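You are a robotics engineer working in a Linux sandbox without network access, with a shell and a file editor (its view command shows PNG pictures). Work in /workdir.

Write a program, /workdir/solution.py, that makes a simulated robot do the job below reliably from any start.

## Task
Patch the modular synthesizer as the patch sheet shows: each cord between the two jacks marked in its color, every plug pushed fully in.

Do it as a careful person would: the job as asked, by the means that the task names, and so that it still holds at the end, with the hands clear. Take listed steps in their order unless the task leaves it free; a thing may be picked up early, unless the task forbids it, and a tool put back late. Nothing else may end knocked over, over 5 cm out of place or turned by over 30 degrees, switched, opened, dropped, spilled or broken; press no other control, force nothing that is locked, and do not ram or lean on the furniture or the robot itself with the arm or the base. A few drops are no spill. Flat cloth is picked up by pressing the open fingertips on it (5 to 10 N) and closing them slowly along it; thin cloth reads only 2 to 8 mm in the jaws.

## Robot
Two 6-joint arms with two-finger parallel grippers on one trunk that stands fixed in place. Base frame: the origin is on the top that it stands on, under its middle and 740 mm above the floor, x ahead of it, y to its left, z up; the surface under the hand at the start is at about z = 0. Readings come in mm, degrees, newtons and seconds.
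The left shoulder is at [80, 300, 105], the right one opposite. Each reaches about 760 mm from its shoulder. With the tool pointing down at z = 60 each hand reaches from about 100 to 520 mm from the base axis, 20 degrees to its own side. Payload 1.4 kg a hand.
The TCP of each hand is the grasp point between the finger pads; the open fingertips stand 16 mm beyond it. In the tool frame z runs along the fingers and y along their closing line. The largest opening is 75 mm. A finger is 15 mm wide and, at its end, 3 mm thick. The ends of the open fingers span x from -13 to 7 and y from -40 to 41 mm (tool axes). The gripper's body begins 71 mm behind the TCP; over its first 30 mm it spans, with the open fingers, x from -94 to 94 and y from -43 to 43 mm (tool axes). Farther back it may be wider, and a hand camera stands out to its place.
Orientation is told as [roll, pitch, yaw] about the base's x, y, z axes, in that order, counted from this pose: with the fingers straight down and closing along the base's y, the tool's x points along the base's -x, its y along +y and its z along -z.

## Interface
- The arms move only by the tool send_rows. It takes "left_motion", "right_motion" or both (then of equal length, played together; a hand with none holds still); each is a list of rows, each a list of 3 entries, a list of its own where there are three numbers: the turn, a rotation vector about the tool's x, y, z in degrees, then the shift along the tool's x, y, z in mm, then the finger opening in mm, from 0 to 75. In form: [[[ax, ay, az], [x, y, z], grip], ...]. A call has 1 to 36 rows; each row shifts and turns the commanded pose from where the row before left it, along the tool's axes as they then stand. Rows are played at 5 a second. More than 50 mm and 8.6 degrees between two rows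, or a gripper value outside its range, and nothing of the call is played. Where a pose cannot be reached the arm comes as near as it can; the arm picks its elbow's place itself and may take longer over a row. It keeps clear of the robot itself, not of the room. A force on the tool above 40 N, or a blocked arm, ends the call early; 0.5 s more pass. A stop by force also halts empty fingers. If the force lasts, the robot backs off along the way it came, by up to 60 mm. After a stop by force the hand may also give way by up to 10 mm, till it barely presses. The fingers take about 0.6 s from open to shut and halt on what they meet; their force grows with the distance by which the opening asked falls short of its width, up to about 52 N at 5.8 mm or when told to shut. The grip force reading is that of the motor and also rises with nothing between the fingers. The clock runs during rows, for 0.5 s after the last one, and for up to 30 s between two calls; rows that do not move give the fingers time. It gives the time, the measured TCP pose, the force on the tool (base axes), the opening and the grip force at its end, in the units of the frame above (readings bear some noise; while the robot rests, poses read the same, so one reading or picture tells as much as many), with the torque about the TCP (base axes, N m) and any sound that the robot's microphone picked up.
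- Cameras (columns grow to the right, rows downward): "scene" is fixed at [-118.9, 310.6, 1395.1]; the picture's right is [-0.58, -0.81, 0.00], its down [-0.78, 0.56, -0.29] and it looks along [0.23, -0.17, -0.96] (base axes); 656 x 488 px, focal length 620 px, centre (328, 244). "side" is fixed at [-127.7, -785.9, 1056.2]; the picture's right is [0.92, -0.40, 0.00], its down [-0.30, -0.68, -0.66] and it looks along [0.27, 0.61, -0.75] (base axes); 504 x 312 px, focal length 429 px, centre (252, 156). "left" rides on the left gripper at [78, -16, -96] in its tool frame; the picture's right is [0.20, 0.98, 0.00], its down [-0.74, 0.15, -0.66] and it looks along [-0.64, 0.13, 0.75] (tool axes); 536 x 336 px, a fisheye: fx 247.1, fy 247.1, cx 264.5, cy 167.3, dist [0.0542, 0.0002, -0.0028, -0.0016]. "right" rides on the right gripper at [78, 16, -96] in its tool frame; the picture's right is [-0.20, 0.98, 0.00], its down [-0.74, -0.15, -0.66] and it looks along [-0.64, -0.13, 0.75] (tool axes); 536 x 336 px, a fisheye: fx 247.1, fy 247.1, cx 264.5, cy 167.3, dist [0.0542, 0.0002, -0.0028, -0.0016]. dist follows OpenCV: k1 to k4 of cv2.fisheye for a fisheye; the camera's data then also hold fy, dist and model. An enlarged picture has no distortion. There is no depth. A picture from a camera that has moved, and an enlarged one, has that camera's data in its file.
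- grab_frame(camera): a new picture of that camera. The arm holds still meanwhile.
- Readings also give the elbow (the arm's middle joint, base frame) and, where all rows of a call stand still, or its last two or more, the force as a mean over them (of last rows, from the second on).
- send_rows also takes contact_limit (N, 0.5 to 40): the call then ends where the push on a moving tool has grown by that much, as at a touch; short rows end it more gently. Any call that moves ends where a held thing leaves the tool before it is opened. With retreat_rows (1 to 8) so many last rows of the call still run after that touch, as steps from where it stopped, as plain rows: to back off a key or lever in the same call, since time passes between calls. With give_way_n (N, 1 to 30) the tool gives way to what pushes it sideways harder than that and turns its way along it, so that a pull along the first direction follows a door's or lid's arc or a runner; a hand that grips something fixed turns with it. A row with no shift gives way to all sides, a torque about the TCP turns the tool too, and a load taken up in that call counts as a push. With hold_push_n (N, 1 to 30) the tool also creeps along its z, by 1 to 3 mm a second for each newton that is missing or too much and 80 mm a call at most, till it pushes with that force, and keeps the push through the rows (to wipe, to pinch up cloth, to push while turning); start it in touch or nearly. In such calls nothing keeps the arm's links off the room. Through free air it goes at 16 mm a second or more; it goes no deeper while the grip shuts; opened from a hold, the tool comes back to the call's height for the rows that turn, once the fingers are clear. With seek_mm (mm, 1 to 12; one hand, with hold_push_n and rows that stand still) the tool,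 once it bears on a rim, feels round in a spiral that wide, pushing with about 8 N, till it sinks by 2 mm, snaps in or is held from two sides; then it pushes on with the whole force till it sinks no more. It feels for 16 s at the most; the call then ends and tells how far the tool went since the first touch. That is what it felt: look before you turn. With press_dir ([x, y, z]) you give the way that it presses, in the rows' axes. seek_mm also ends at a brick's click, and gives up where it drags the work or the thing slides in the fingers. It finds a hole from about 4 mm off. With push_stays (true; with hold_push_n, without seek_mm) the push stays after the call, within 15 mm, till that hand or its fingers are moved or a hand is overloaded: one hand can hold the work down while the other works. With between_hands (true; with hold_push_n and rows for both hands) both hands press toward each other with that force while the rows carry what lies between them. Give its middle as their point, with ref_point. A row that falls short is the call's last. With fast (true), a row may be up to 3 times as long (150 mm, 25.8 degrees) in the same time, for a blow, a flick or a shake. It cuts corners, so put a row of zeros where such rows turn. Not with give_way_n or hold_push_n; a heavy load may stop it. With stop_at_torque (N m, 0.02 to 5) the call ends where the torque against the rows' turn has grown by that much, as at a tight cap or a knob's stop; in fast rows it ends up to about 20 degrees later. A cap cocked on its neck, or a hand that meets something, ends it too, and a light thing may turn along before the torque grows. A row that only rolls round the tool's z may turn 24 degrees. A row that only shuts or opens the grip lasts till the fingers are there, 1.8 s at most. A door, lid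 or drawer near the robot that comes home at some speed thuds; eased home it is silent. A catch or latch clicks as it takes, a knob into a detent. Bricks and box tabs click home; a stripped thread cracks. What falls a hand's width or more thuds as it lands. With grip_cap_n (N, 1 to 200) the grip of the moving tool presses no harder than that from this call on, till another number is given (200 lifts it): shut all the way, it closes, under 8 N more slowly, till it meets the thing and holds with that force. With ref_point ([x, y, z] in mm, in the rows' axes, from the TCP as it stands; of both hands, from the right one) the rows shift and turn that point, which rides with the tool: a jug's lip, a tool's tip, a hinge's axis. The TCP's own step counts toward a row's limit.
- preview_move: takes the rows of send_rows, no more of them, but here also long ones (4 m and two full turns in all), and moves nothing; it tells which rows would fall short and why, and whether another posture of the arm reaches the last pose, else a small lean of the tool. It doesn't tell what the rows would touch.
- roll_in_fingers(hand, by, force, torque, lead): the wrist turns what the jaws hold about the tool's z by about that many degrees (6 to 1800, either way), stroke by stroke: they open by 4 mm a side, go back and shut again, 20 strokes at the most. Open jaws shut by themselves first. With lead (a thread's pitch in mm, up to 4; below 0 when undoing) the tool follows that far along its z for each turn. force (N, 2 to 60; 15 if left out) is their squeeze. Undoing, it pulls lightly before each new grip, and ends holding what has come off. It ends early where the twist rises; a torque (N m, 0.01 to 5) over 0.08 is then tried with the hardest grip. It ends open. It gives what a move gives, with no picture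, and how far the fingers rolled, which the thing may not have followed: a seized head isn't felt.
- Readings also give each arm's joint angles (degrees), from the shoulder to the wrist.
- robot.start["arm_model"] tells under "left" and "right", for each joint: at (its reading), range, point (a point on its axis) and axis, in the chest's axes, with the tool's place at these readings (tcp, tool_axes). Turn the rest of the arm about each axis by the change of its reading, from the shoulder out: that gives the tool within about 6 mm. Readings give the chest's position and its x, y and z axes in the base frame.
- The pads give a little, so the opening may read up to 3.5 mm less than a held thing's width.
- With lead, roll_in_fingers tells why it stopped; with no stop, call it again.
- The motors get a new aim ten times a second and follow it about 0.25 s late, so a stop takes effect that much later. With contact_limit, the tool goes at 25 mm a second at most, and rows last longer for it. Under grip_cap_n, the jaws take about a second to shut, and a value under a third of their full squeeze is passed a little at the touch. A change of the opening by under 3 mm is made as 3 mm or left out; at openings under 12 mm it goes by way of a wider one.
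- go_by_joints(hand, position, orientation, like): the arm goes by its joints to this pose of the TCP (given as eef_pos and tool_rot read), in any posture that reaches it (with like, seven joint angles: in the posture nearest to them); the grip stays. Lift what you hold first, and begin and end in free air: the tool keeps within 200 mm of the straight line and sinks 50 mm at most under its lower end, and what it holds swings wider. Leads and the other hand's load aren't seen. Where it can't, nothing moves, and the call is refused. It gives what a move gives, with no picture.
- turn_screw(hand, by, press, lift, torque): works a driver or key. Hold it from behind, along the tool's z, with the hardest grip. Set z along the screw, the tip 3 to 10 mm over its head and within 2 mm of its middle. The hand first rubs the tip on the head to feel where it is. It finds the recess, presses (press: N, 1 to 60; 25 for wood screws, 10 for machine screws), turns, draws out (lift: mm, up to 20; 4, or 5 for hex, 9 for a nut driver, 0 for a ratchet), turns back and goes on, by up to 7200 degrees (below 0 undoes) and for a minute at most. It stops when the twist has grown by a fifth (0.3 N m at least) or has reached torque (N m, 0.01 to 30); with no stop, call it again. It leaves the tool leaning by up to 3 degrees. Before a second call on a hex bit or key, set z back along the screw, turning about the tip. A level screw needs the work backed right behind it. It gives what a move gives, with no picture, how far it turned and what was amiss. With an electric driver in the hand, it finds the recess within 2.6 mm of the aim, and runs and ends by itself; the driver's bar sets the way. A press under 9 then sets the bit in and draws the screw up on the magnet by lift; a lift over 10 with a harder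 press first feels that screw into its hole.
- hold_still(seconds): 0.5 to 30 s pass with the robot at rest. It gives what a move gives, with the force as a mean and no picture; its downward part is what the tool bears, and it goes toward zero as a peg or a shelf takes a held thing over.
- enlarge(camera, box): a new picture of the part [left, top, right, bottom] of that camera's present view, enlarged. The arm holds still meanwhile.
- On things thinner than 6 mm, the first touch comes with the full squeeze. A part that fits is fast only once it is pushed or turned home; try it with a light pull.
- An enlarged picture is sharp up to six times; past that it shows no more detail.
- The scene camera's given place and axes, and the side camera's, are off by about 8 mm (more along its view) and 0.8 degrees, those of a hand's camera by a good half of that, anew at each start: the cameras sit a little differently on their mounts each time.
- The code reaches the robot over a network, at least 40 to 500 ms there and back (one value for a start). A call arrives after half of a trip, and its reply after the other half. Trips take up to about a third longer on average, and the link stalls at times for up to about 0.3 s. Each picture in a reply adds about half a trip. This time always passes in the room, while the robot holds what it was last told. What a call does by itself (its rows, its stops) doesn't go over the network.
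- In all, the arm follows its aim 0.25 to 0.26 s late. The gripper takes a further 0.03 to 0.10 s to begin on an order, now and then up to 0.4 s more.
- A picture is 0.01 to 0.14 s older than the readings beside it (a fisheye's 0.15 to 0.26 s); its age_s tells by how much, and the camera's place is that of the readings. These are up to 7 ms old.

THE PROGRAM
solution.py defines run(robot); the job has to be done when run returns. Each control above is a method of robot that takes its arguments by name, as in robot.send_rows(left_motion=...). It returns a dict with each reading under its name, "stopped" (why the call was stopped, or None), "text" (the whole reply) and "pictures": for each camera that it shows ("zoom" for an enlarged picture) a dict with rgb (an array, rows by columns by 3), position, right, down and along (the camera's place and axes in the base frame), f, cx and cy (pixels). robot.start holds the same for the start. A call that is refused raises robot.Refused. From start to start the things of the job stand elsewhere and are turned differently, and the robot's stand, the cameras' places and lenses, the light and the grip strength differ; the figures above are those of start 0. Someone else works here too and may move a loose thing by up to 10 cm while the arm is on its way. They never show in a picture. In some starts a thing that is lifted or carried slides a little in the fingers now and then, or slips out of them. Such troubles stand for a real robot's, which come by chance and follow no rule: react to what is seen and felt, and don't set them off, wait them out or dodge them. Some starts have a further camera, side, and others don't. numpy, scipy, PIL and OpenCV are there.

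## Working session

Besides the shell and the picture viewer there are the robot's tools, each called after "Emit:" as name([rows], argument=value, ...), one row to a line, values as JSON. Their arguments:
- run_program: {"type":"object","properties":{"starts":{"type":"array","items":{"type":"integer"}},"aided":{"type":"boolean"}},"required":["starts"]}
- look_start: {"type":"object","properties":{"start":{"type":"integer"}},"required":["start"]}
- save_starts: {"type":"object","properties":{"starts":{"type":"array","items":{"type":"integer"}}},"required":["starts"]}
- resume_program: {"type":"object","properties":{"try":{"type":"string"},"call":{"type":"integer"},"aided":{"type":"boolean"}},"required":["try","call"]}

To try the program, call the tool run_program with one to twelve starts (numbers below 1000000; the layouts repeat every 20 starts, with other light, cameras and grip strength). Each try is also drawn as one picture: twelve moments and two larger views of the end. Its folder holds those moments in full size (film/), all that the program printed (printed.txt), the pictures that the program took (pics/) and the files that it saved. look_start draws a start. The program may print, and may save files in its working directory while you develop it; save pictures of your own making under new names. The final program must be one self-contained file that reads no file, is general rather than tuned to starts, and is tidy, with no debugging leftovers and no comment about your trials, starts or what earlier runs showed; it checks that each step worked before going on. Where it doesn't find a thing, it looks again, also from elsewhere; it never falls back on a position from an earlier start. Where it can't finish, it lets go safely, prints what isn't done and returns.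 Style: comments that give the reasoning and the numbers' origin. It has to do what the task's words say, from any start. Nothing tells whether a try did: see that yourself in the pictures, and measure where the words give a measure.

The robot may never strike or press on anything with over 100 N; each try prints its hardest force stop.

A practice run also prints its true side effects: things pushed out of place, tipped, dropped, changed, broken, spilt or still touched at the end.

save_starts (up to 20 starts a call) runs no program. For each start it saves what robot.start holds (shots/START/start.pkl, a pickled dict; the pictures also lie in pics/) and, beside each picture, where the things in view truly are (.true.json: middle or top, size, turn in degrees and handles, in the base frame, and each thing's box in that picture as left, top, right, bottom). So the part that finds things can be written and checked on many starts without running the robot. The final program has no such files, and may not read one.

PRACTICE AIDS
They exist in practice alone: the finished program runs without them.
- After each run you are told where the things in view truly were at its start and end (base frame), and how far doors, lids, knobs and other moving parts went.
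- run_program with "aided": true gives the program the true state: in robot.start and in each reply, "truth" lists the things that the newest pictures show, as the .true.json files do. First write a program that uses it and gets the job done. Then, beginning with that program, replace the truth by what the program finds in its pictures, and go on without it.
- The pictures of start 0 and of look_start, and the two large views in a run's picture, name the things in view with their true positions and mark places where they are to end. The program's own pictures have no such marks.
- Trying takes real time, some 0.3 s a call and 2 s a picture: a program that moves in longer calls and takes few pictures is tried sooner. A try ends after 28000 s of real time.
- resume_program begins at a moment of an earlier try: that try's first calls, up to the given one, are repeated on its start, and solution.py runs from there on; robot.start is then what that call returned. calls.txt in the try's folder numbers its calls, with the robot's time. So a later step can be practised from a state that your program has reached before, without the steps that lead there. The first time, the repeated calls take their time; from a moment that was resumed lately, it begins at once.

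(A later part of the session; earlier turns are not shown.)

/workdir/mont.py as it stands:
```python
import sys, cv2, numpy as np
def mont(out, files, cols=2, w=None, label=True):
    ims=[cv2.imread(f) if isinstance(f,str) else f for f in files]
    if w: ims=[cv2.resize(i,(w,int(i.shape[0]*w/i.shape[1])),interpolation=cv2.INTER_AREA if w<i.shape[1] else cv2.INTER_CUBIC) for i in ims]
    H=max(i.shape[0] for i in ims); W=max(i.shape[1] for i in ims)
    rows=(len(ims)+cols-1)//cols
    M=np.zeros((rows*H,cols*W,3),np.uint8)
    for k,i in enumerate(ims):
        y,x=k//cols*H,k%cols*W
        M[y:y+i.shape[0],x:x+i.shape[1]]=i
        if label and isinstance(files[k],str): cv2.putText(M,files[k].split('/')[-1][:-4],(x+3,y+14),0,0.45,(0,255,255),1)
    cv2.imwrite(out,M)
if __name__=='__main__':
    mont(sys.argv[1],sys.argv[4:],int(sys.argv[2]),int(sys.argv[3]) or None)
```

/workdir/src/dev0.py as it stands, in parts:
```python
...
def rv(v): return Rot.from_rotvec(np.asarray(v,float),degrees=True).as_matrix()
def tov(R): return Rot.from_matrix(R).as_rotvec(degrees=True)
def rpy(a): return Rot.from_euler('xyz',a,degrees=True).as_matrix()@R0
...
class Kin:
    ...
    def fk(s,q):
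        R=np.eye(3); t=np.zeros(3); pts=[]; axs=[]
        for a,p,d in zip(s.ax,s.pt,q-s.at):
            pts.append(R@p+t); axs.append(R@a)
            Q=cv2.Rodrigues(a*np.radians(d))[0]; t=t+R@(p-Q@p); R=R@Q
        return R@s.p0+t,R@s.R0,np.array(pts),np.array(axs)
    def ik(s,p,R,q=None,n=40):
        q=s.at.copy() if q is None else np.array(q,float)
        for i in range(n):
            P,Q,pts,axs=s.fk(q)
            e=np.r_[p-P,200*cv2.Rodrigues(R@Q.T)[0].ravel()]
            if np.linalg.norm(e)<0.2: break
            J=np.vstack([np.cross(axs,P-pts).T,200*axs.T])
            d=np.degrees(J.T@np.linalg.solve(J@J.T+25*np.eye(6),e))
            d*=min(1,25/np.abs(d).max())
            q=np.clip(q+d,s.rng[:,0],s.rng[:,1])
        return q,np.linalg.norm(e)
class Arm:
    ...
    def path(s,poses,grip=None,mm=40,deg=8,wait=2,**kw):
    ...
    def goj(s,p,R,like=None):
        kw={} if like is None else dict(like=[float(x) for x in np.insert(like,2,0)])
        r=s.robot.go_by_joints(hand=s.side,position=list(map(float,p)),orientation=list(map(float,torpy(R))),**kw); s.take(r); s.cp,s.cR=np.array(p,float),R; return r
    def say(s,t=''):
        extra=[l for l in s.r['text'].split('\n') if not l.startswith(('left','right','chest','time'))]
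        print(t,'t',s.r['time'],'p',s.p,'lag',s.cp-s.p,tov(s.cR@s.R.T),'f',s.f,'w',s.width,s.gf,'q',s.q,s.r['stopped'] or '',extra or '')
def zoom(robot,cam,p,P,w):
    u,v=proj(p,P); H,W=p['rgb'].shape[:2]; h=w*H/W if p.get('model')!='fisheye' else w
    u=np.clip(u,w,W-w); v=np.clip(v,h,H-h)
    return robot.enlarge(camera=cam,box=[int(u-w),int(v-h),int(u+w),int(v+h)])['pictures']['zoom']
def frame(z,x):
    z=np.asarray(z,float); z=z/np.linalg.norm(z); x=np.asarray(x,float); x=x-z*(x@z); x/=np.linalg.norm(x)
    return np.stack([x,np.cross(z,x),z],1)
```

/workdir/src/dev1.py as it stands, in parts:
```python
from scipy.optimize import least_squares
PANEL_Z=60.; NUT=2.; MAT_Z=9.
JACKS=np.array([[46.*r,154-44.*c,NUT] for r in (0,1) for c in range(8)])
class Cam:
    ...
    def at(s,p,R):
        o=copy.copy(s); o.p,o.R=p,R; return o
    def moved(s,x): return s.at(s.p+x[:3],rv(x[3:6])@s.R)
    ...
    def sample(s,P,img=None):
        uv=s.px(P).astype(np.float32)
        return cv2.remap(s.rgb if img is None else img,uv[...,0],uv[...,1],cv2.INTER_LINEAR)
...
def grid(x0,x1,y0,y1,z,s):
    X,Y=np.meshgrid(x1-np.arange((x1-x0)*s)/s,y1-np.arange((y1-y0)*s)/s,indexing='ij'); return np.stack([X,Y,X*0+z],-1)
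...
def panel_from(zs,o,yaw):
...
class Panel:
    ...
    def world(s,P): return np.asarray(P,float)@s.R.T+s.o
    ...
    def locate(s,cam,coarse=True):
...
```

```bash
cd /workdir; cat > src/dev2.py <<'E'
UP=np.array([0,0,1.])
def unit(v): return np.asarray(v,float)/np.linalg.norm(v)
LINKS=[(1.3,1),(1.0,2),(0.5,3),(0.4,4),(0.7,5)]
MEAN=np.r_[np.zeros(6),[0,.06,.06,.3,.35,0],[-.15,-.07,-.03,-.03,-.07,-.04],np.zeros(6),np.zeros(3),0,0]
SIG=np.r_[[1,1,1,2.5,2,3],[1e-3,.04,.08,.15,.2,1e-3],[.04]*6,[3,3,7,.4,.4,.4],[12,12,8],.25,.25]
LOG=[]
class Hand(Arm):
    def __init__(s,robot,side,start=None):
        start=start or robot.start
        s.x=MEAN.copy(); s.obs=[]; s.way=np.zeros(6); s.q=None
        s.robot=robot; s.side=side; s.kin=Kin(start,side); s.take(robot.start); s.grip=min(75,s.width)
        c=Cam(start['pictures'][side]); p,R=np.array(start[side+'_eef_pos']),rpy(start[side+'_tool_rot'])
        s.mp,s.mR=R.T@(c.p-p),R.T@c.R; s.lens=c
        s.band=np.array([[.35,.9,.8,.7,.65,.6]])*[[1],[-1]]
        s.goj(s.p,s.R,s.q); s.cq=s.q.copy()
    def take(s,r):
        old=s.q; Arm.take(s,r); s.q=s.kin.ik(s.p,s.R,s.q,tol=0.01)[0]; s.tq=np.array(r[s.side+'_torque'])
        if old is not None: s.way=np.clip(s.way+(s.q-old)/0.15,-1,1)
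    def weight(s,q):
        P,R,pts,axs=s.kin.fk(q); cs=[(pts[1]+pts[2])/2,(pts[2]+pts[3])/2,pts[4],pts[5],P-R@[46,0,95]]
        return np.array([sum(m*9.8e-3*np.cross(axs[j],pts[j]-c)[2] for c,(m,k) in zip(cs,LINKS) if k>=j) for j in range(6)])
    def true(s,q=None,way=None,x=None,tau=None):
        q=s.q if q is None else q; way=s.way if way is None else way; x=s.x if x is None else x
        P,R=s.kin.fk(q+x[:6]+x[6:12]*(s.weight(q) if tau is None else tau)+x[12:18]*way)[:2]; B=rv([x[27],x[28],0]); o=s.kin.pt[0]
        return B@(P-o)+o+x[24:27],B@R
    def eye(s,p,R,x=None):
        x=s.x if x is None else x
        return p+R@(s.mp+s.mR@x[18:21]),R@s.mR@rv(x[21:24])
    def look(s):
        r=s.robot.grab_frame(camera=s.side); s.truth=r.get('truth'); return Cam(r['pictures'][s.side]).at(*s.eye(*s.true()))
    def learn(s,cam):
        s.obs.append((s.q.copy(),s.way.copy(),s.weight(s.q),cam.p,cam.R))
        def res(z):
            x=MEAN+z*SIG; out=[z]
            for q,way,tau,p,R in s.obs:
                P,Q=s.eye(*s.true(q,way,x,tau),x); out+=[(P-p)/0.4,np.degrees(cv2.Rodrigues(Q@R.T)[0].ravel())/0.12]
            return np.concatenate(out)
        s.x=MEAN+SIG*least_squares(res,(s.x-MEAN)/SIG,max_nfev=4).x
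    def solve(s,p,R,q=None):
        x=s.x; B=rv([x[27],x[28],0]); o=s.kin.pt[0]
        q,e=s.kin.ik(B.T@(p-o-x[24:27])+o,B.T@R,s.q if q is None else q,tol=0.02)
        q=q-x[:6]; q=q-x[6:12]*s.weight(q)
        if e>0.5 or (q<s.kin.rng[:,0]+1.5).any() or (q>s.kin.rng[:,1]-1.5).any(): raise ValueError(f'unreachable {p} {q} {e}')
        return q
    def play(s,qs,grip=None,wait=2,**kw):
        r=s.path([s.kin.fk(np.clip(q,s.kin.rng[:,0]+.7,s.kin.rng[:,1]-.7))[:2] for q in qs],grip=grip,wait=wait,**kw); s.cq=np.array(qs[-1]) if len(qs) else s.cq
        LOG.append((s.side,s.q,s.cq,s.f,s.tq)); return r
    def lead(s,q,frm):
        d=q-frm; sg=np.where(np.abs(d)>0.04,np.sign(d),0)
        return q+np.where(sg>0,s.band[0],np.where(sg<0,s.band[1],s.cq-s.q))-s.x[12:18]*np.where(sg==0,s.way,sg),sg
    def glide(s,qs,free=True,extra=0,**kw):
        out=[]; frm=s.q+s.x[12:18]*s.way
        for q in qs:
            c,sg=s.lead(q,frm); out.append(c+extra); frm=q
        r=s.play(out,**kw)
        if free and not r['stopped']:
            lag=np.clip(s.cq-s.q,-2.5,2.5); s.band[0,sg>0]=lag[sg>0]; s.band[1,sg<0]=lag[sg<0]
        return r
    def swing(s,q,step=5,**kw):
        n=int(np.abs(q-s.q).max()/step)+1; return s.glide([s.q+(q-s.q)*(k+1)/n for k in range(n)],**kw)
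    def line(s,p,R,mm=25,deg=6,**kw):
        p0,R0_=s.true(); w=tov(R@R0_.T); n=int(max(np.linalg.norm(p-p0)/mm,np.linalg.norm(w)/deg))+1; qs=[s.q]
        for k in range(1,n+1): qs.append(s.solve(p0+(p-p0)*k/n,rv(w*k/n)@R0_,qs[-1]))
        return s.glide(qs[1:],**kw)
    def settle(s,p,R,tol=0.6,n=4):
        for k in range(n):
            P,Q=s.true()
            if np.linalg.norm(P-p)<tol: break
            s.line(p,R)
        print('   settle',k,s.true()[0]-p,tov(s.true()[1]@R.T))
    def jac(s,point):
        P,R,pts,axs=s.kin.fk(s.q); return np.cross(axs,P+R@point-pts)/1000,axs
def along(u,a):
    # tool axes: x toward horizontal u, tilted by a (positive: fingers lean toward u)
    a=np.radians(a); return frame(u*np.sin(a)-UP*np.cos(a),u*np.cos(a)+UP*np.sin(a))
def survey(robot):
    H={k:Hand(robot,k) for k in('left','right')}
    for a in H.values():
        a.swing(a.q+[0,0,-12,-8,0,0]); a.swing(np.array([-95,10,80,75,90,0.]))
    r=robot.grab_frame(camera='scene'); S=r['pictures']['scene']
    T=np.array([t['centre'] for t in r['truth'] if 'plug' in t['name']]); c=(T[T[:,1].argmax()]+T[T[:,1].argmin()])/2
    ey=T[T[:,1].argmax()]-c; yaw=np.degrees(np.arctan2(-ey[0],ey[1]))
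    zs=[Cam(zoom(robot,'scene',S,c+[50,dy,40],110*S['f']/(S['position'][2]-40)*1.2)) for dy in (95,-95)]
    O,Y,x,n,rms=panel_from(zs,np.r_[c[:2],PANEL_Z],yaw)
    Ot=np.r_[c[:2],PANEL_Z]+rv([0,0,yaw])@[-1,0,0]; Q=rv([0,0,yaw-Y])
    zs=[z.moved(x) for z in zs]; zs=[z.at(Q@(z.p-O)+Ot,Q@z.R) for z in zs]
    return H,Panel(zs,Ot,yaw),S
def calibrate(a,pan):
    s=1 if a.side=='left' else -1
    a.swing(np.array([0,10,80,50,90,0.]),grip=30)
    for dy,az,tilt,dx in ((90,0,10,70),(140,30,0,110),(20,-35,20,50),(120,-50,5,70),(60,10,35,60)):
        p=pan.world([dx,s*dy,95]); R=rv([0,0,s*az+(0 if s>0 else 25)])@rpy([0,-tilt,0])
        try: q=a.solve(p,R)
        except ValueError as e: print(e); continue
        a.swing(q); cam=a.look(); r=pan.locate(cam,coarse=len(a.obs)<2)
        print('cal',r and (r[1],r[2]))
        if r: a.learn(r[0])
E
sed -i 's/def ik(s,p,R,q=None,n=40):/def ik(s,p,R,q=None,n=40,tol=0.2):/; s/if np.linalg.norm(e)<0.2: break/if np.linalg.norm(e)<tol: break/; s/200\*cv2.Rodrigues(R@Q.T)\[0\].ravel()/200*Rot.from_matrix(R@Q.T).as_rotvec()/' src/dev0.py
cat > e4.py <<'E'
def show(a,t,name='green patch plug'):
    cam=a.look(); p,R=a.true(); a.say(t)
    for x in a.truth:
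        if x['name']==name and np.linalg.norm(x['centre']-p)<45:
            print('      plug in tool',(x['centre']-p)@R,{k:v for k,v in x.items() if k not in('name','size')},'tool tilt',np.degrees(np.arcsin(R[2,0])).round(1))
PINCH=np.array([-3,0,9.])
def run(robot):
    H,pan,S=survey(robot); a=H['left']; calibrate(a,pan)
    t=[t for t in robot.grab_frame(camera='scene')['truth'] if t['name']=='green patch plug'][0]
    u=rv([0,0,t['yaw']+90])@[-1,0,0]; c=np.array(t['centre'])-11*u
    R=along(u,15); p=c-R@PINCH
    a.swing(a.solve(p+[30,0,110],along(u,-15)),grip=32); a.line(p+[0,0,25],R); a.settle(p+[0,0,12],R); show(a,'hover')
    for dz in (4,0,-3,-6):
        a.line(p+[0,0,dz],R,free=False); print(dz,a.true()[0]-p,a.f)
    a.play([],grip=0,wait=6); show(a,'closed')
    a.line(p+[10,0,50],along(u,0),free=False); show(a,'lifted')
    P=np.r_[(c-u*40)[:2],MAT_Z]
    def pose(theta,gamma,dz):
        R=along(u,-gamma); th=np.radians(theta)
        return P+UP*(3+dz)+44*(UP*np.sin(th)-u*np.cos(th))-R@PINCH,R
    a.line(*pose(70,55,25)); a.settle(*pose(70,55,6)); show(a,'above')
    a.line(*pose(70,55,-4),free=False); show(a,'touch')
    a.play([],wait=4,grip_cap_n=12); a.say('cap')
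    for th,g in ((70,55),(80,55),(90,55),(90,45),(90,35),(90,25)):
        a.line(*pose(th,g,-8),free=False,deg=4); show(a,f'{th} {g}'); print('      err',a.true()[0]-pose(th,g,0)[0])
    a.play([],wait=4,grip_cap_n=200); a.say('cap')
    a.line(*pose(90,30,40),free=False); show(a,'up')
    pickle.dump(LOG,open('log.pkl','wb'))
E
cat src/dev0.py src/dev1.py src/dev2.py e4.py > solution.py
```

```text
(no output)
```

Emit:
run_program(starts=[0], aided=true)

```text
start 0: the program ran to its end; ended at 79 s after 56 calls; force stops 0; side effects: patch green a is still touched; picture: runs/009_start0/film.png
truly, at the start (base frame, mm): red patch cord middle [389.0, -239.0, 12.0]; red patch plug middle [259.0, -228.0, 16.0], turned -86.0 degrees; red patch plug middle [262.0, -268.0, 16.0], turned -86.0 degrees; yellow patch cord middle [348.0, 330.0, 12.0]; yellow patch plug middle [218.0, 341.0, 16.0], turned -86.0 degrees; yellow patch plug middle [221.0, 301.0, 16.0], turned -86.0 degrees; blue patch cord middle [336.0, 490.0, 12.0]; blue patch plug middle [207.0, 500.0, 16.0], turned -86.0 degrees; blue patch plug middle [210.0, 461.0, 16.0], turned -86.0 degrees; green patch cord middle [342.0, 410.0, 12.0]; green patch plug middle [213.0, 421.0, 16.0], turned -86.0 degrees; green patch plug middle [215.0, 381.0, 16.0], turned -86.0 degrees; orange patch cord middle [394.0, -318.0, 12.0]; orange patch plug middle [265.0, -308.0, 16.0], turned -86.0 degrees; orange patch plug middle [268.0, -347.0, 16.0], turned -86.0 degrees; purple patch cord middle [383.0, -159.0, 12.0]
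truly, at the end (base frame, mm): red patch cord middle [389.0, -239.0, 12.0]; red patch plug middle [259.0, -228.0, 16.0], turned -86.0 degrees; red patch plug middle [262.0, -268.0, 16.0], turned -86.0 degrees; yellow patch cord middle [348.0, 330.0, 12.0]; yellow patch plug middle [218.0, 341.0, 16.0], turned -86.0 degrees; yellow patch plug middle [221.0, 301.0, 16.0], turned -86.0 degrees; blue patch cord middle [336.0, 490.0, 12.0]; blue patch plug middle [207.0, 500.0, 16.0], turned -86.0 degrees; blue patch plug middle [210.0, 461.0, 16.0], turned -86.0 degrees; green patch cord middle [355.0, 400.0, 45.0]; green patch plug middle [254.0, 419.0, 87.0], turned -87.0 degrees; green patch plug middle [216.0, 378.0, 16.0], turned -89.0 degrees; orange patch cord middle [394.0, -318.0, 12.0]; orange patch plug middle [265.0, -308.0, 16.0], turned -86.0 degrees; orange patch plug middle [268.0, -347.0, 16.0], turned -86.0 degrees; purple patch cord middle [383.0, -159.0, 12.0]
 41.0], 'yaw': -88.0, 'tilt': 29, 'foot_top_z': [6.0, 76.0]} tool tilt -56.1
cap t 65.9 p [288.1 420.1  48.9] lag [-3.5 -7.1 -9.2] [-1.8  1.  -0.5] f [-1.1  1.3  3.4] w 13.3 12.9 q [-44.4 -31.4 157.3   8.8  57.6 -24.6]  
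70 55 t 67.1 p [289.8 420.9  47.7] lag [ -7.6  -2.8 -13.7] [-0.2  2.   0.4] f [-0.5  0.1  3.6] w 13.3 13.0 q [-44.2 -30.6 157.3   8.1  57.6 -24.7]  
      plug in tool [11.4 -1.8 14.5] {'centre': [282.0, 427.0, 40.0], 'yaw': -88.0, 'tilt': 32, 'foot_top_z': [6.0, 74.0]} tool tilt -56.6
      err [6.3 3.3 1.5]
80 55 t 68.5 p [281.9 419.3  48.3] lag [-10.8  -8.7 -11.8] [-2.5  2.  -0.2] f [2.7 0.9 1.3] w 13.3 13.5 q [-45.6 -33.1 158.1  10.2  56.8 -25.9]  
      plug in tool [11.4 -1.5 14.9] {'centre': [275.0, 425.0, 40.0], 'yaw': -88.0, 'tilt': 32, 'foot_top_z': [6.0, 74.0]} tool tilt -56.5
      err [ 6.4  1.4 -0.3]
90 55 t 69.9 p [273.9 417.8  48.5] lag [ -9.9  -8.2 -11. ] [-2.4  2.2 -0. ] f [2.6 0.8 1.7] w 13.3 13.4 q [-47.7 -35.2 158.8  12.4  54.9 -27.6]  
      plug in tool [11.8 -1.2 14.2] {'centre': [266.0, 424.0, 40.0], 'yaw': -88.0, 'tilt': 32, 'foot_top_z': [6.0, 74.0]} tool tilt -56.8
      err [ 5.7  0.8 -1. ]
90 45 t 71.7 p [269.2 415.   45.9] lag [-3.4  0.3 -1.1] [-0.6  1.7  0.6] f [-1.  -0.3 -1. ] w 13.3 13.0 q [-42.  -29.2 150.6  23.7  64.1 -27.6]  
      plug in tool [11.  -0.7 14.2] {'centre': [260.0, 422.0, 36.0], 'yaw': -87.0, 'tilt': 43, 'foot_top_z': [5.0, 67.0]} tool tilt -45.7
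      err [ 2.1 -1.4 -6.4]
90 35 t 73.6 p [262.1 414.1  44.5] lag [2.6 1.4 3.7] [0.3 0.2 0.2] f [-1.8 -0.7 -1.2] w 13.3 13.8 q [-37.4 -21.8 142.5  34.   72.1 -27. ]  
      plug in tool [ 9.5 -1.6 13.4] {'centre': [252.0, 420.0, 34.0], 'yaw': -86.0, 'tilt': 55, 'foot_top_z': [7.0, 61.0]} tool tilt -34.1
      err [ -4.1  -2.2 -11.3]
90 25 t 75.4 p [262.  414.6  49.4] lag [2.3 1.4 2.6] [0.2 0.2 0.3] f [-1.9 -0.3 -1.1] w 13.3 12.9 q [-33.  -14.1 133.9  42.8  78.7 -25.5]  
      plug in tool [ 9.4 -0.6 12.5] {'centre': [250.0, 421.0, 38.0], 'yaw': -86.0, 'tilt': 65, 'foot_top_z': [16.0, 60.0]} tool tilt -24.1
      err [-4.  -2.2 -9.7]
cap t 77.0 p [261.9 414.   49.2] lag [2.4 2.  2.8] [ 0.2 -0.1 -0. ] f [-2.3 -0.5 -1.3] w 12.6 51.8 q [-32.7 -14.  133.9  42.9  79.1 -24.9]  
up t 78.4 p [265.1 413.5  97.5] lag [0.8 1.1 5.2] [-0.1 -0.9 -0.4] f [ 0.3 -0.8 -1.5] w 12.6 52.0 q [-34.8 -20.3 128.1  50.2  75.2 -26. ]  
      plug in tool [ 8.9 -0.9 12. ] {'centre': [254.0, 419.0, 87.0], 'yaw': -87.0, 'tilt': 59, 'foot_top_z': [62.0, 111.0]} tool tilt -29.6
```

```bash
cd /workdir; head -32 runs/009_start0/printed.txt | cut -c1-220; python3 mont.py v/a.png 3 0 $(ls runs/009_start0/pics/0[3-9]*left.png | head -6)
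```

```text
cal (array([-14.8,  -8.6,   0.1,  -2. ,  -3.8,  -1.6]), np.int64(24))
unreachable [336.2 224.  155. ] [ 7.9 14.6 81.5 87.5 90.3 39.4] 0.0012298986398092604
cal (array([-2.8, -0.3, -0.8,  0.3, -0.3,  0.1]), np.int64(26))
cal (array([-1.8,  0.7, -0.2, -0.2,  0.1,  0.2]), np.int64(29))
cal (array([-0.2,  0.2, -0.6,  0.1, -0.1, -0.1]), np.int64(12))
   settle 2 [-0.1  0.1 -0.3] [-0.   0.1  0.1]
hover t 45.2 p [230.8 416.4  43.4] lag [-0.7 -0.1 -0.5] [ 0.3  1.  -0.1] f [-1.8 -0.  -0. ] w 32.5 0.2 q [-25.3  14.9 113.1  70.1  96.2 -19.3]  
      plug in tool [ 4.5 -0.1 23.1] {'centre': [213.0, 421.0, 16.0], 'yaw': -86.0, 'tilt': 90, 'foot_top_z': [9.0, 23.0]} tool tilt 15.1
4 [0.8 0.6 4.4] [-0.   0.4  1. ]
0 [0.7 0.5 1.6] [-0.5  0.2  2. ]
-3 [0.8 0.6 1.3] [0.9 0.5 4.4]
-6 [0.8 0.8 0.7] [ 3.  -0.2  7.2]
closed t 52.6 p [231.1 418.1  32.2] lag [ -3.1  -1.8 -11.2] [-1.2  0.4  0.3] f [ 2. -0.  8.] w 12.6 52.2 q [-25.4  15.9 114.5  67.5  96.4 -19.4]  
      plug in tool [ 9.2 -1.  13. ] {'centre': [212.0, 421.0, 16.0], 'yaw': -86.0, 'tilt': 90, 'foot_top_z': [9.0, 23.0]} tool tilt 14.9
      plug in tool [  9.  -41.1  12.7] {'centre': [215.0, 381.0, 16.0], 'yaw': -86.0, 'tilt': 90, 'foot_top_z': [9.0, 23.0]} tool tilt 14.9
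lifted t 54.6 p [238.4 415.3  78. ] lag [1.8 1.4 4.7] [-0.  -1.2 -0. ] f [ 0.1 -0.5 -1.7] w 12.6 51.9 q [-27.8   0.6 115.6  67.8  90.7 -22.4]  
      plug in tool [ 8.6 -1.7 14.5] {'centre': [223.0, 419.0, 61.0], 'yaw': -86.0, 'tilt': 75, 'foot_top_z': [45.0, 77.0]} tool tilt 0.2
   settle 3 [-0.1  1.9 -0.7] [ 0.7 -0.2  0.2]
above t 62.8 p [283.  419.6  51.9] lag [ 1.7 -4.1  4.8] [-1.1 -0.5 -0.7] f [-0.   1.5 -1.6] w 12.6 51.9 q [-44.4 -32.8 156.3  12.3  58.7 -25.1]  
      plug in tool [11.2 -0.7 17.8] {'centre': [278.0, 427.0, 42.0], 'yaw': -87.0, 'tilt': 25, 'foot_top_z': [6.0, 78.0]} tool tilt -55.3
touch t 64.3 p [287.  420.   49.8] lag [ -2.4  -7.  -10.1] [-1.6  0.6 -0.6] f [-2.5  0.1  4.7] w 12.6 52.3 q [-44.4 -31.6 156.8  10.   57.8 -24.7]  
      plug in tool [11.8 -1.1 15.8] {'centre': [280.0, 427.0, 41.0], 'yaw': -88.0, 'tilt': 29, 'foot_top_z': [6.0, 76.0]} tool tilt -56.1
cap t 65.9 p [288.1 420.1  48.9] lag [-3.5 -7.1 -9.2] [-1.8  1.  -0.5] f [-1.1  1.3  3.4] w 13.3 12.9 q [-44.4 -31.4 157.3   8.8  57.6 -24.6]  
70 55 t 67.1 p [289.8 420.9  47.7] lag [ -7.6  -2.8 -13.7] [-0.2  2.   0.4] f [-0.5  0.1  3.6] w 13.3 13.0 q [-44.2 -30.6 157.3   8.1  57.6 -24.7]  
      plug in tool [11.4 -1.8 14.5] {'centre': [282.0, 427.0, 40.0], 'yaw': -88.0, 'tilt': 32, 'foot_top_z': [6.0, 74.0]} tool tilt -56.6
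      err [6.3 3.3 1.5]
80 55 t 68.5 p [281.9 419.3  48.3] lag [-10.8  -8.7 -11.8] [-2.5  2.  -0.2] f [2.7 0.9 1.3] w 13.3 13.5 q [-45.6 -33.1 158.1  10.2  56.8 -25.9]  
      plug in tool [11.4 -1.5 14.9] {'centre': [275.0, 425.0, 40.0], 'yaw': -88.0, 'tilt': 32, 'foot_top_z': [6.0, 74.0]} tool tilt -56.5
      err [ 6.4  1.4 -0.3]
90 55 t 69.9 p [273.9 417.8  48.5] lag [ -9.9  -8.2 -11. ] [-2.4  2.2 -0. ] f [2.6 0.8 1.7] w 13.3 13.4 q [-47.7 -35.2 158.8  12.4  54.9 -27.6]  
      plug in tool [11.8 -1.2 14.2] {'centre': [266.0, 424.0, 40.0], 'yaw': -88.0, 'tilt': 32, 'foot_top_z': [6.0, 74.0]} tool tilt -56.8
      err [ 5.7  0.8 -1. ]
```

View /workdir/v/a.png

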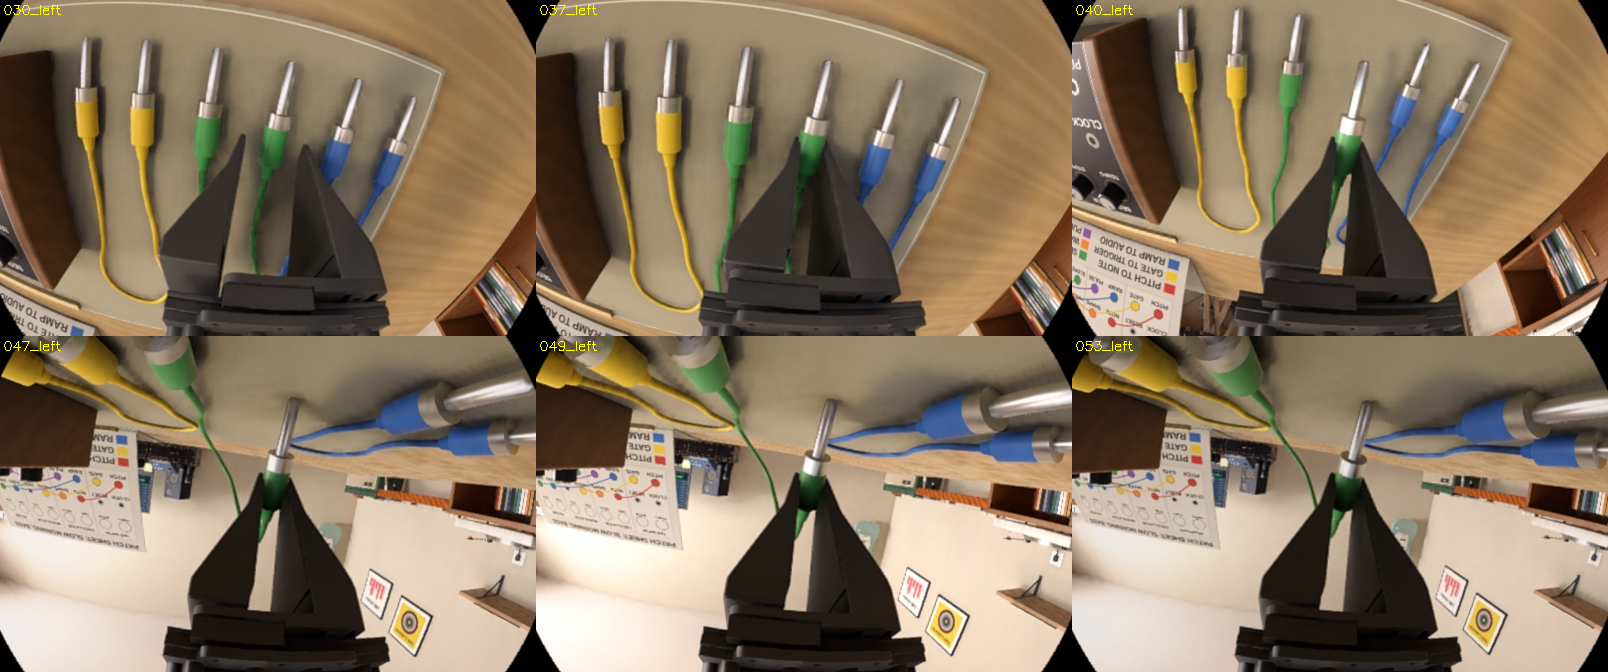

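```bash
cd /workdir; cat > t8.py <<'E'
exec(open('src/dev0.py').read());exec(open('src/dev1.py').read())
from mont import mont
ims=[]
for run in ('007_start0','007_start11'):
    o=pickle.load(open(f'runs/{run}/out.pkl','rb'))
    T=np.array([t['centre'] for t in o['truth'] if 'plug' in t['name']]); c=(T[T[:,1].argmax()]+T[T[:,1].argmin()])/2
    ey=T[T[:,1].argmax()]-c; yaw=np.degrees(np.arctan2(-ey[0],ey[1]))
    zs=[Cam(z) for z in o['z'][1:3]]
    O,Y,x,n,rms=panel_from(zs,np.r_[c[:2],PANEL_Z],yaw)
    z=Cam(o['z'][0]).moved(x); print(rv([0,0,-Y])@(z.p-O))
    im=z.sample(grid(-60,260,-210,210,0,2.2)@rv([0,0,Y]).T+O)[...,::-1].copy()
    for X in range(-40,260,20):
        for Yy in range(-200,201,20): cv2.circle(im,(int((210-Yy)*2.2),int((260-X)*2.2)),2 if X%100==0 else 1,(0,0,255),-1)
    ims.append(im)
mont('v/a.png',ims,2)
E
python3 t8.py
```

```text
[-340.8  263.5 1346.7]
[ 326.4 -177.  1047.2]
```

View /workdir/v/a.png

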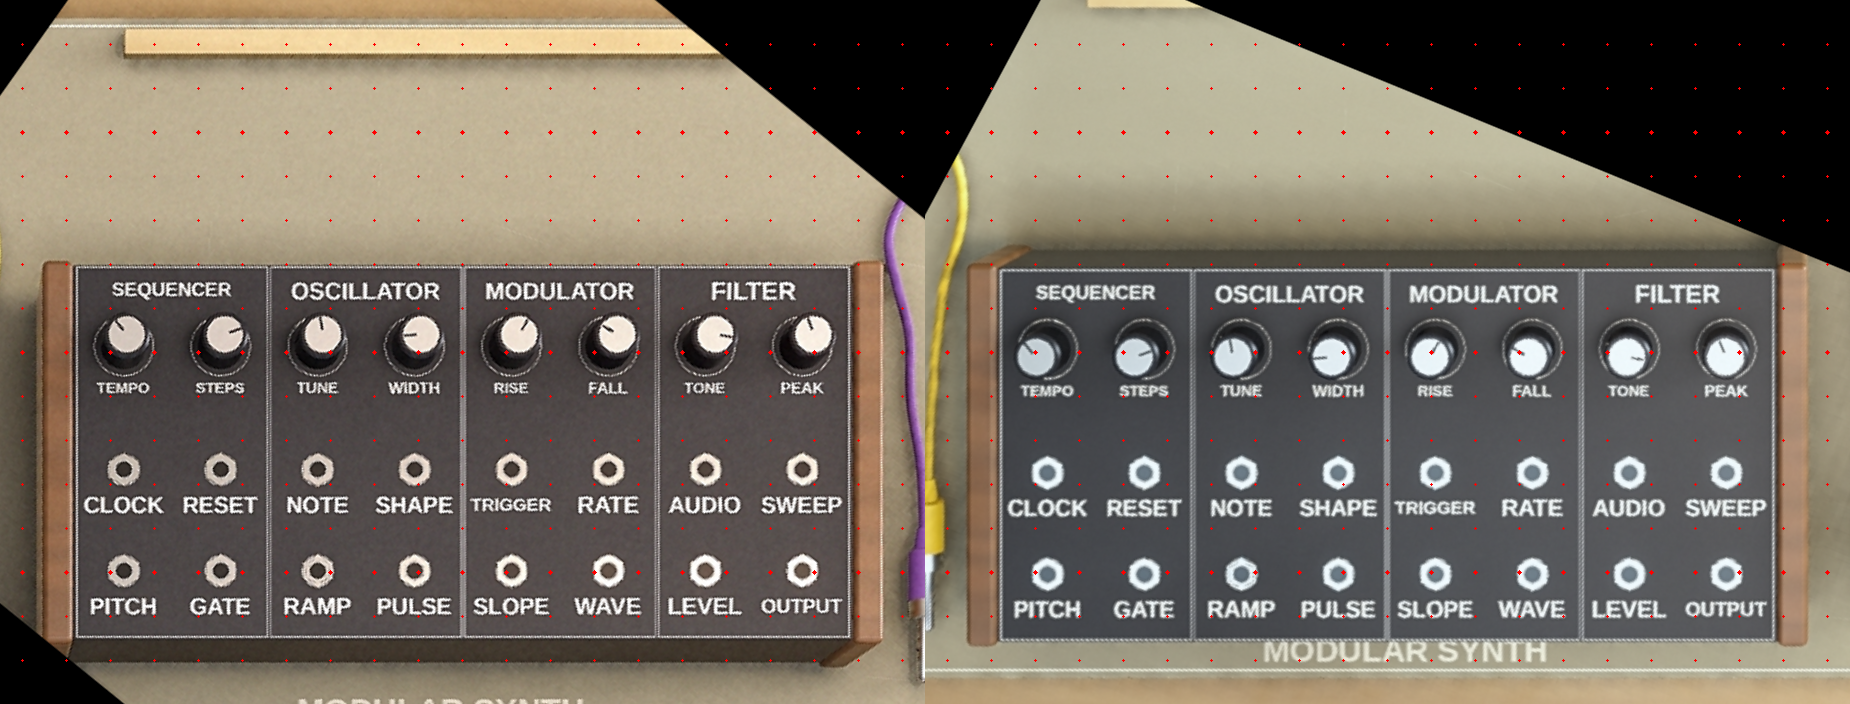

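```bash
cd /workdir; sed -i 's/PANEL_Z=60.; NUT=2./PANEL_Z=61.; NUT=0.5/' src/dev1.py; cat > e5.py <<'E'
def show(a,t,name='green patch plug',z=False):
    cam=a.look(); p,R=a.true(); a.say(t); out=None
    for x in a.truth:
        if x['name']==name and np.linalg.norm(x['centre']-p)<35:
            g=-np.degrees(np.arcsin(R[2,0])); rel=90-x.get('tilt',0)-g; out=((x['centre']-p)@R,rel)
            print('      plug in tool',out[0],x['centre'],x.get('tilt'),'rel %.0f'%rel)
    if z: a.robot.enlarge(camera=a.side,box=[200,30,360,190])
    return out
PINCH=np.array([-3,0,9.])
def run(robot):
    H,pan,S=survey(robot); a=H['left']; calibrate(a,pan)
    t=[t for t in robot.grab_frame(camera='scene')['truth'] if t['name']=='green patch plug'][0]
    u=rv([0,0,t['yaw']+90])@[-1,0,0]; c=np.array(t['centre'])-11*u
    R=along(u,15); p=c-R@PINCH
    a.swing(a.solve(p+[30,0,110],along(u,-15)),grip=32); a.line(p+[0,0,25],R); a.settle(p+[0,0,12],R)
    a.line(p+[0,0,-1],R,free=False)
    a.play([],grip=0,wait=6); show(a,'closed',z=True)
    a.line(p+[20,0,70],along(u,0),free=False)
    u=pan.R@rv([0,0,-25])@[-1,0,0]; P=pan.world([139+3,150,-14])
    def pose(theta,gamma,back):
        R=along(u,-gamma); th=np.radians(theta)
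        return P-u*back+44*(UP*np.sin(th)-u*np.cos(th))-R@PINCH,R
    p,R=pose(45,30,15); a.line(p+[0,0,35],R); a.line(p,R); a.settle(*pose(45,30,8)); show(a,'before',z=True)
    a.play([],wait=4,grip_cap_n=20)
    for th in (45,55,65,75,85,90):
        a.line(*pose(th,30,-2),free=False); show(a,f'{th}'); print('      err',a.true()[0]-pose(th,30,-2)[0])
    a.play([],wait=4,grip_cap_n=200)
    p,R=pose(90,30,8); a.line(p,R); a.line(p+[0,0,70],R); c,rel=show(a,'up',z=True)
    ax=np.array([np.cos(np.radians(rel)),0,np.sin(np.radians(rel))]); tip=c+36*ax; tip[1]=0
    J=pan.world(JACKS[4]); R=along(pan.R@[-1,0,0],rel-90); p=J-R@tip
    a.line(p+[0,0,40],R); a.settle(p+[0,0,15],R); r=pan.locate(a.look(),False); print(r[1:5]); a.learn(r[0])
    a.settle(p+[0,0,4],R); c,rel=show(a,'hover',z=True); print('J',J)
    for dz in (0,-4,-8,-14,-20,-26,-32,-38,-44,-50,-56):
        a.line(p+[0,0,dz],R,free=False); show(a,str(dz),z=dz in(-8,-56)); print('      at',a.true()[0]-p,tov(a.true()[1]@R.T))
    P,Q=a.true(); a.line(P,R,free=False); a.play([],grip=26,wait=4); show(a,'open')
    a.line(P+[-30,0,50],R); show(a,'away')
    a.swing(np.array([-95,10,80,75,90,0.]))
    zoom(robot,'scene',S,pan.world([50,150,0]),170)
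    pickle.dump(LOG,open('log.pkl','wb'))
E
cat src/dev0.py src/dev1.py src/dev2.py e5.py > solution.py
```

```text
(no output)
```

Emit:
run_program(starts=[0], aided=true)

```text
start 0: the program ran to its end; ended at 116 s after 94 calls; force stops 0; side effects: none; picture: runs/010_start0/film.png
truly, at the start (base frame, mm): red patch cord middle [389.0, -239.0, 12.0]; red patch plug middle [259.0, -228.0, 16.0], turned -86.0 degrees; red patch plug middle [262.0, -268.0, 16.0], turned -86.0 degrees; yellow patch cord middle [348.0, 330.0, 12.0]; yellow patch plug middle [218.0, 341.0, 16.0], turned -86.0 degrees; yellow patch plug middle [221.0, 301.0, 16.0], turned -86.0 degrees; blue patch cord middle [336.0, 490.0, 12.0]; blue patch plug middle [207.0, 500.0, 16.0], turned -86.0 degrees; blue patch plug middle [210.0, 461.0, 16.0], turned -86.0 degrees; green patch cord middle [342.0, 410.0, 12.0]; green patch plug middle [213.0, 421.0, 16.0], turned -86.0 degrees; green patch plug middle [215.0, 381.0, 16.0], turned -86.0 degrees; orange patch cord middle [394.0, -318.0, 12.0]; orange patch plug middle [265.0, -308.0, 16.0], turned -86.0 degrees; orange patch plug middle [268.0, -347.0, 16.0], turned -86.0 degrees; purple patch cord middle [383.0, -159.0, 12.0]
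truly, at the end (base frame, mm): red patch cord middle [389.0, -239.0, 12.0]; red patch plug middle [259.0, -228.0, 16.0], turned -86.0 degrees; red patch plug middle [262.0, -268.0, 16.0], turned -86.0 degrees; yellow patch cord middle [348.0, 330.0, 12.0]; yellow patch plug middle [218.0, 340.0, 16.0], turned -85.0 degrees; yellow patch plug middle [221.0, 301.0, 16.0], turned -86.0 degrees; blue patch cord middle [336.0, 490.0, 12.0]; blue patch plug middle [207.0, 500.0, 16.0], turned -86.0 degrees; blue patch plug middle [210.0, 461.0, 16.0], turned -86.0 degrees; green patch cord middle [238.0, 197.0, 93.0]; green patch plug middle [244.0, 55.0, 78.0], turned -72.0 degrees; green patch plug middle [216.0, 379.0, 17.0], turned -151.0 degrees; orange patch cord middle [394.0, -318.0, 12.0]; orange patch plug middle [265.0, -308.0, 16.0], turned -86.0 degrees; orange patch plug middle [268.0, -347.0, 16.0], turned -86.0 degrees; purple patch cord middle [383.0, -159.0, 12.0]
 in tool [ 9.1 -0.  22.5] [243.0, 55.0, 90.0] 1 rel 24
      at [ 2.6  0.3 -4.3] [ 0.  -0.8  0.4]
-14 t 90.3 p [244.7  63.  103.4] lag [ -6.   -1.5 -13.1] [ 0.4  2.  -0.8] f [0.6 0.9 3.5] w 12.6 52.1 q [ 78.2  -3.8 126.9  43.9 154.7  74. ]  
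      plug in tool [ 8.5  0.1 22.3] [243.0, 55.0, 87.0] 1 rel 24
      at [ 2.6  0.2 -7.9] [-0.3 -0.9  0.4]
-20 t 91.7 p [244.1  62.9 102. ] lag [ -5.5  -1.4 -17.6] [ 0.3  2.5 -0.6] f [-1.   0.8  6.1] w 12.6 52.1 q [ 78.5  -3.6 127.4  43.5 155.2  74.3]  
      plug in tool [ 8.  -0.1 22.4] [243.0, 55.0, 86.0] 2 rel 22
      at [ 2.1  0.4 -9.5] [-0.1 -1.3  0.3]
-26 t 93.1 p [245.5  64.   96. ] lag [ -2.7   0.9 -17.6] [0.5 2.7 0.1] f [-3.3  0.5  7.5] w 12.6 51.9 q [ 78.2  -3.2 128.6  41.7 155.4  74.4]  
      plug in tool [ 8.2 -0.4 22. ] [243.0, 55.0, 80.0] 2 rel 22
      at [  2.5   0.7 -15.5] [-0.3 -1.5  0.4]
-32 t 94.5 p [245.5  63.9  95.5] lag [ -2.6   1.2 -23.1] [0.4 3.  0.2] f [-6.9  1.  12.1] w 12.6 52.2 q [ 78.4  -3.1 128.8  41.3 155.7  74.2]  
      plug in tool [ 8.1 -0.6 21.3] [243.0, 55.0, 80.0] 2 rel 22
      at [  3.   1. -16.] [-0.3 -1.8  0.4]
-38 t 96.0 p [246.   64.2  92.8] lag [ -3.1   1.  -26.3] [0.5 3.5 0.3] f [-7.2  1.9 13.3] w 12.6 52.3 q [ 78.4  -3.1 129.7  39.9 156.1  74. ]  
      plug in tool [ 7.7 -1.2 21.1] [244.0, 55.0, 78.0] 1 rel 22
      at [  3.8   1.6 -18.6] [-0.4 -2.3  0.4]
-44 t 97.6 p [247.1  64.1  91.4] lag [ -4.2   1.3 -30.9] [0.2 4.6 0.3] f [-8.7  1.8 14.6] w 12.6 51.8 q [ 78.7  -2.6 130.2  38.9 157.3  74. ]  
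      plug in tool [ 8.2 -1.4 19.4] [244.0, 55.0, 77.0] 1 rel 21
      at [  5.2   1.9 -20.1] [-0.2 -3.4  0.6]
-50 t 99.2 p [247.4  63.5  90.7] lag [ -4.9   1.7 -36.2] [-0.7  5.9  0.4] f [-10.3   2.8  16.8] w 12.6 51.9 q [ 79.2  -1.7 130.3  38.6 158.8  74. ]  
      plug in tool [ 7.4 -1.3 19.6] [245.0, 55.0, 77.0] 1 rel 20
      at [  5.5   1.5 -21. ] [ 0.8 -4.7  0.5]
-56 t 100.8 p [247.7  63.7  89.8] lag [ -5.3   1.6 -41.2] [-0.8  7.3  0.8] f [-13.6   3.   19.3] w 12.6 51.5 q [ 79.6  -1.8 131.6  36.5 160.1  73.2]  
      plug in tool [ 7.1 -1.5 18.8] [245.0, 55.0, 77.0] 1 rel 18
      at [  5.8   1.8 -22. ] [ 0.9 -6.1  0.1]
open t 104.5 p [248.3  63.8  90.2] lag [ 1.4 -2.1  4.5] [-1.   0.6  0.1] f [-0.4 -0.1 -1.4] w 26.6 0.2 q [ 76.9  -3.4 129.3  39.  153.3  71.2]  
      plug in tool [ 6.3 -0.2 18.9] [244.0, 55.0, 77.0] 0 rel 26
away t 106.4 p [219.8  64.2 143.1] lag [ 0.9 -4.   3.4] [ 0.1 -0.8 -0. ] f [ 1.1  2.6 -0.7] w 26.6 0.0 q [ 83.6  -4.9 118.1  63.8 155.2  85.3]
```

```bash
cd /workdir; sed -n 6,62p runs/010_start0/printed.txt | sed 's/ q \[.*\]  *$//' | cut -c1-170; python3 mont.py v/a.png 4 450 $(ls runs/010_start0/pics/*zoom.png | tail -7) $(ls runs/010_start0/pics/*left.png | tail -1)
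```

```text
   settle 2 [-0.1 -0.5 -0.1] [-0.1  0.  -0.1]
closed t 48.6 p [229.4 418.2  32.6] lag [-2.2  1.  -6.7] [0.2 0.6 0.5] f [ 2.  -0.7  5.2] w 12.6 51.9
      plug in tool [ 7.8 -0.9 13.4] [212.0, 421.0, 16.0] 90 rel 15
   settle 2 [ 0.3 -0.1 -0.1] [-0.3 -0.  -0.1]
before t 57.7 p [404.5 227.4  78.7] lag [ 8.7 -1.6  2.4] [ 0.4 -1.4 -0.6] f [-2.1  0.7 -0.9] w 12.6 52.1
      plug in tool [ 9.1  2.3 14.8] [398.0, 227.0, 67.0] 45 rel 15
45 t 60.8 p [400.9 231.5  79.4] lag [-3.3  4.7  1.6] [ 0.6 -0.5  0. ] f [ 2.9 -1.   0.5] w 12.9 22.6
      plug in tool [ 8.6  2.8 14.9] [395.0, 230.0, 68.0] 45 rel 14
      err [ 5.8 -0.9  0.8]
55 t 62.2 p [398.9 233.9  87.4] lag [-13.3   2.5  -3.3] [ 0.1  2.5 -0.1] f [ 3.7 -0.7  0.3] w 12.9 21.5
      plug in tool [ 8.1  2.2 15.7] [394.0, 232.0, 76.0] 43 rel 15
      err [ 9.3 -0.2  4.2]
65 t 63.6 p [397.6 236.   91.7] lag [-18.4   2.   -3.9] [-0.1  3.4  0.4] f [ 4.7 -1.1 -0.3] w 12.9 22.9
      plug in tool [ 8.4  2.9 16.1] [393.0, 235.0, 80.0] 42 rel 15
      err [14.1 -0.2  4.9]
75 t 65.0 p [394.4 237.   96.2] lag [-22.    2.6  -5.9] [ 0.3  4.2 -0.3] f [ 5.4 -1.4 -0.4] w 12.9 22.9
      plug in tool [ 7.7  2.3 17.5] [391.0, 235.0, 84.0] 37 rel 19
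      err [17.4 -1.7  7. ]
85 t 66.7 p [390.7 239.9 100.8] lag [-25.3   3.1  -9.3] [0.  5.4 0.4] f [ 5.3 -0.8  0.9] w 12.9 22.1
      plug in tool [ 6.5  2.8 18.3] [389.0, 238.0, 89.0] 32 rel 23
      err [20.6 -1.4 10.5]
90 t 68.3 p [388.5 240.6 102.2] lag [-26.9   3.  -10.6] [0.1 5.8 0.2] f [ 5.1 -0.8  1. ] w 12.9 21.7
      plug in tool [ 6.5  2.2 19. ] [387.0, 238.0, 90.0] 29 rel 26
      err [21.9 -2.  11.9]
up t 72.8 p [365.6 237.3 156.1] lag [ 1.8 -4.1  2.5] [-0.5  0.1 -0.3] f [-2.   0.8 -2. ] w 12.6 52.2
      plug in tool [ 6.8  3.  19.2] [362.0, 237.0, 141.0] 37 rel 26
   settle 3 [ 0.4  0.9 -1.1] [-0.  0. -0.]
(array([ 0.3,  2.5, -2.1,  0.6, -0.5, -0.2]), np.int64(21), 21, np.float64(0.06825552720617693))
   settle 2 [-0.1 -0.4 -0.3] [ 0.  -0.1  0.1]
hover t 84.2 p [241.7  62.  115.1] lag [-1.4 -5.4  0.5] [-0.6  0.7 -0.3] f [ 1.2  1.8 -0.9] w 12.6 52.0
      plug in tool [ 8.9 -0.2 22.4] [240.0, 54.0, 98.0] 0 rel 25
J [238.1  54.5  61.5]
0 t 85.9 p [243.5  62.4 114.1] lag [-0.4  2.9 -4.5] [0.2 0.9 0. ] f [-1.8 -2.2  2.3] w 12.6 52.1
      plug in tool [ 9.3 -0.3 21.7] [240.0, 53.0, 97.0] 0 rel 25
      at [ 0.7 -1.1  2.8] [-0.3 -0.2 -0. ]
-4 t 87.3 p [241.6  61.3 113.9] lag [ -2.8   0.  -13.6] [ 0.5  1.5 -0.2] f [-1.5  0.7  5.5] w 12.6 52.0
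      plug in tool [ 8.2 -0.  22.5] [240.0, 53.0, 97.0] 1 rel 24
      at [-0.6 -1.5  2.1] [-0.2 -0.3 -0.2]
-8 t 88.7 p [245.8  63.8 107.2] lag [ -2.7   0.9 -10.9] [ 0.1  2.  -0.1] f [-0.2  0.1  2.5] w 12.6 51.5
      plug in tool [ 9.1 -0.  22.5] [243.0, 55.0, 90.0] 1 rel 24
      at [ 2.6  0.3 -4.3] [ 0.  -0.8  0.4]
-14 t 90.3 p [244.7  63.  103.4] lag [ -6.   -1.5 -13.1] [ 0.4  2.  -0.8] f [0.6 0.9 3.5] w 12.6 52.1
      plug in tool [ 8.5  0.1 22.3] [243.0, 55.0, 87.0] 1 rel 24
      at [ 2.6  0.2 -7.9] [-0.3 -0.9  0.4]
-20 t 91.7 p [244.1  62.9 102. ] lag [ -5.5  -1.4 -17.6] [ 0.3  2.5 -0.6] f [-1.   0.8  6.1] w 12.6 52.1
      plug in tool [ 8.  -0.1 22.4] [243.0, 55.0, 86.0] 2 rel 22
      at [ 2.1  0.4 -9.5] [-0.1 -1.3  0.3]
-26 t 93.1 p [245.5  64.   96. ] lag [ -2.7   0.9 -17.6] [0.5 2.7 0.1] f [-3.3  0.5  7.5] w 12.6 51.9
      plug in tool [ 8.2 -0.4 22. ] [243.0, 55.0, 80.0] 2 rel 22
      at [  2.5   0.7 -15.5] [-0.3 -1.5  0.4]
-32 t 94.5 p [245.5  63.9  95.5] lag [ -2.6   1.2 -23.1] [0.4 3.  0.2] f [-6.9  1.  12.1] w 12.6 52.2
      plug in tool [ 8.1 -0.6 21.3] [243.0, 55.0, 80.0] 2 rel 22
      at [  3.   1. -16.] [-0.3 -1.8  0.4]
-38 t 96.0 p [246.   64.2  92.8] lag [ -3.1   1.  -26.3] [0.5 3.5 0.3] f [-7.2  1.9 13.3] w 12.6 52.3
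      plug in tool [ 7.7 -1.2 21.1] [244.0, 55.0, 78.0] 1 rel 22
      at [  3.8   1.6 -18.6] [-0.4 -2.3  0.4]
-44 t 97.6 p [247.1  64.1  91.4] lag [ -4.2   1.3 -30.9] [0.2 4.6 0.3] f [-8.7  1.8 14.6] w 12.6 51.8
```

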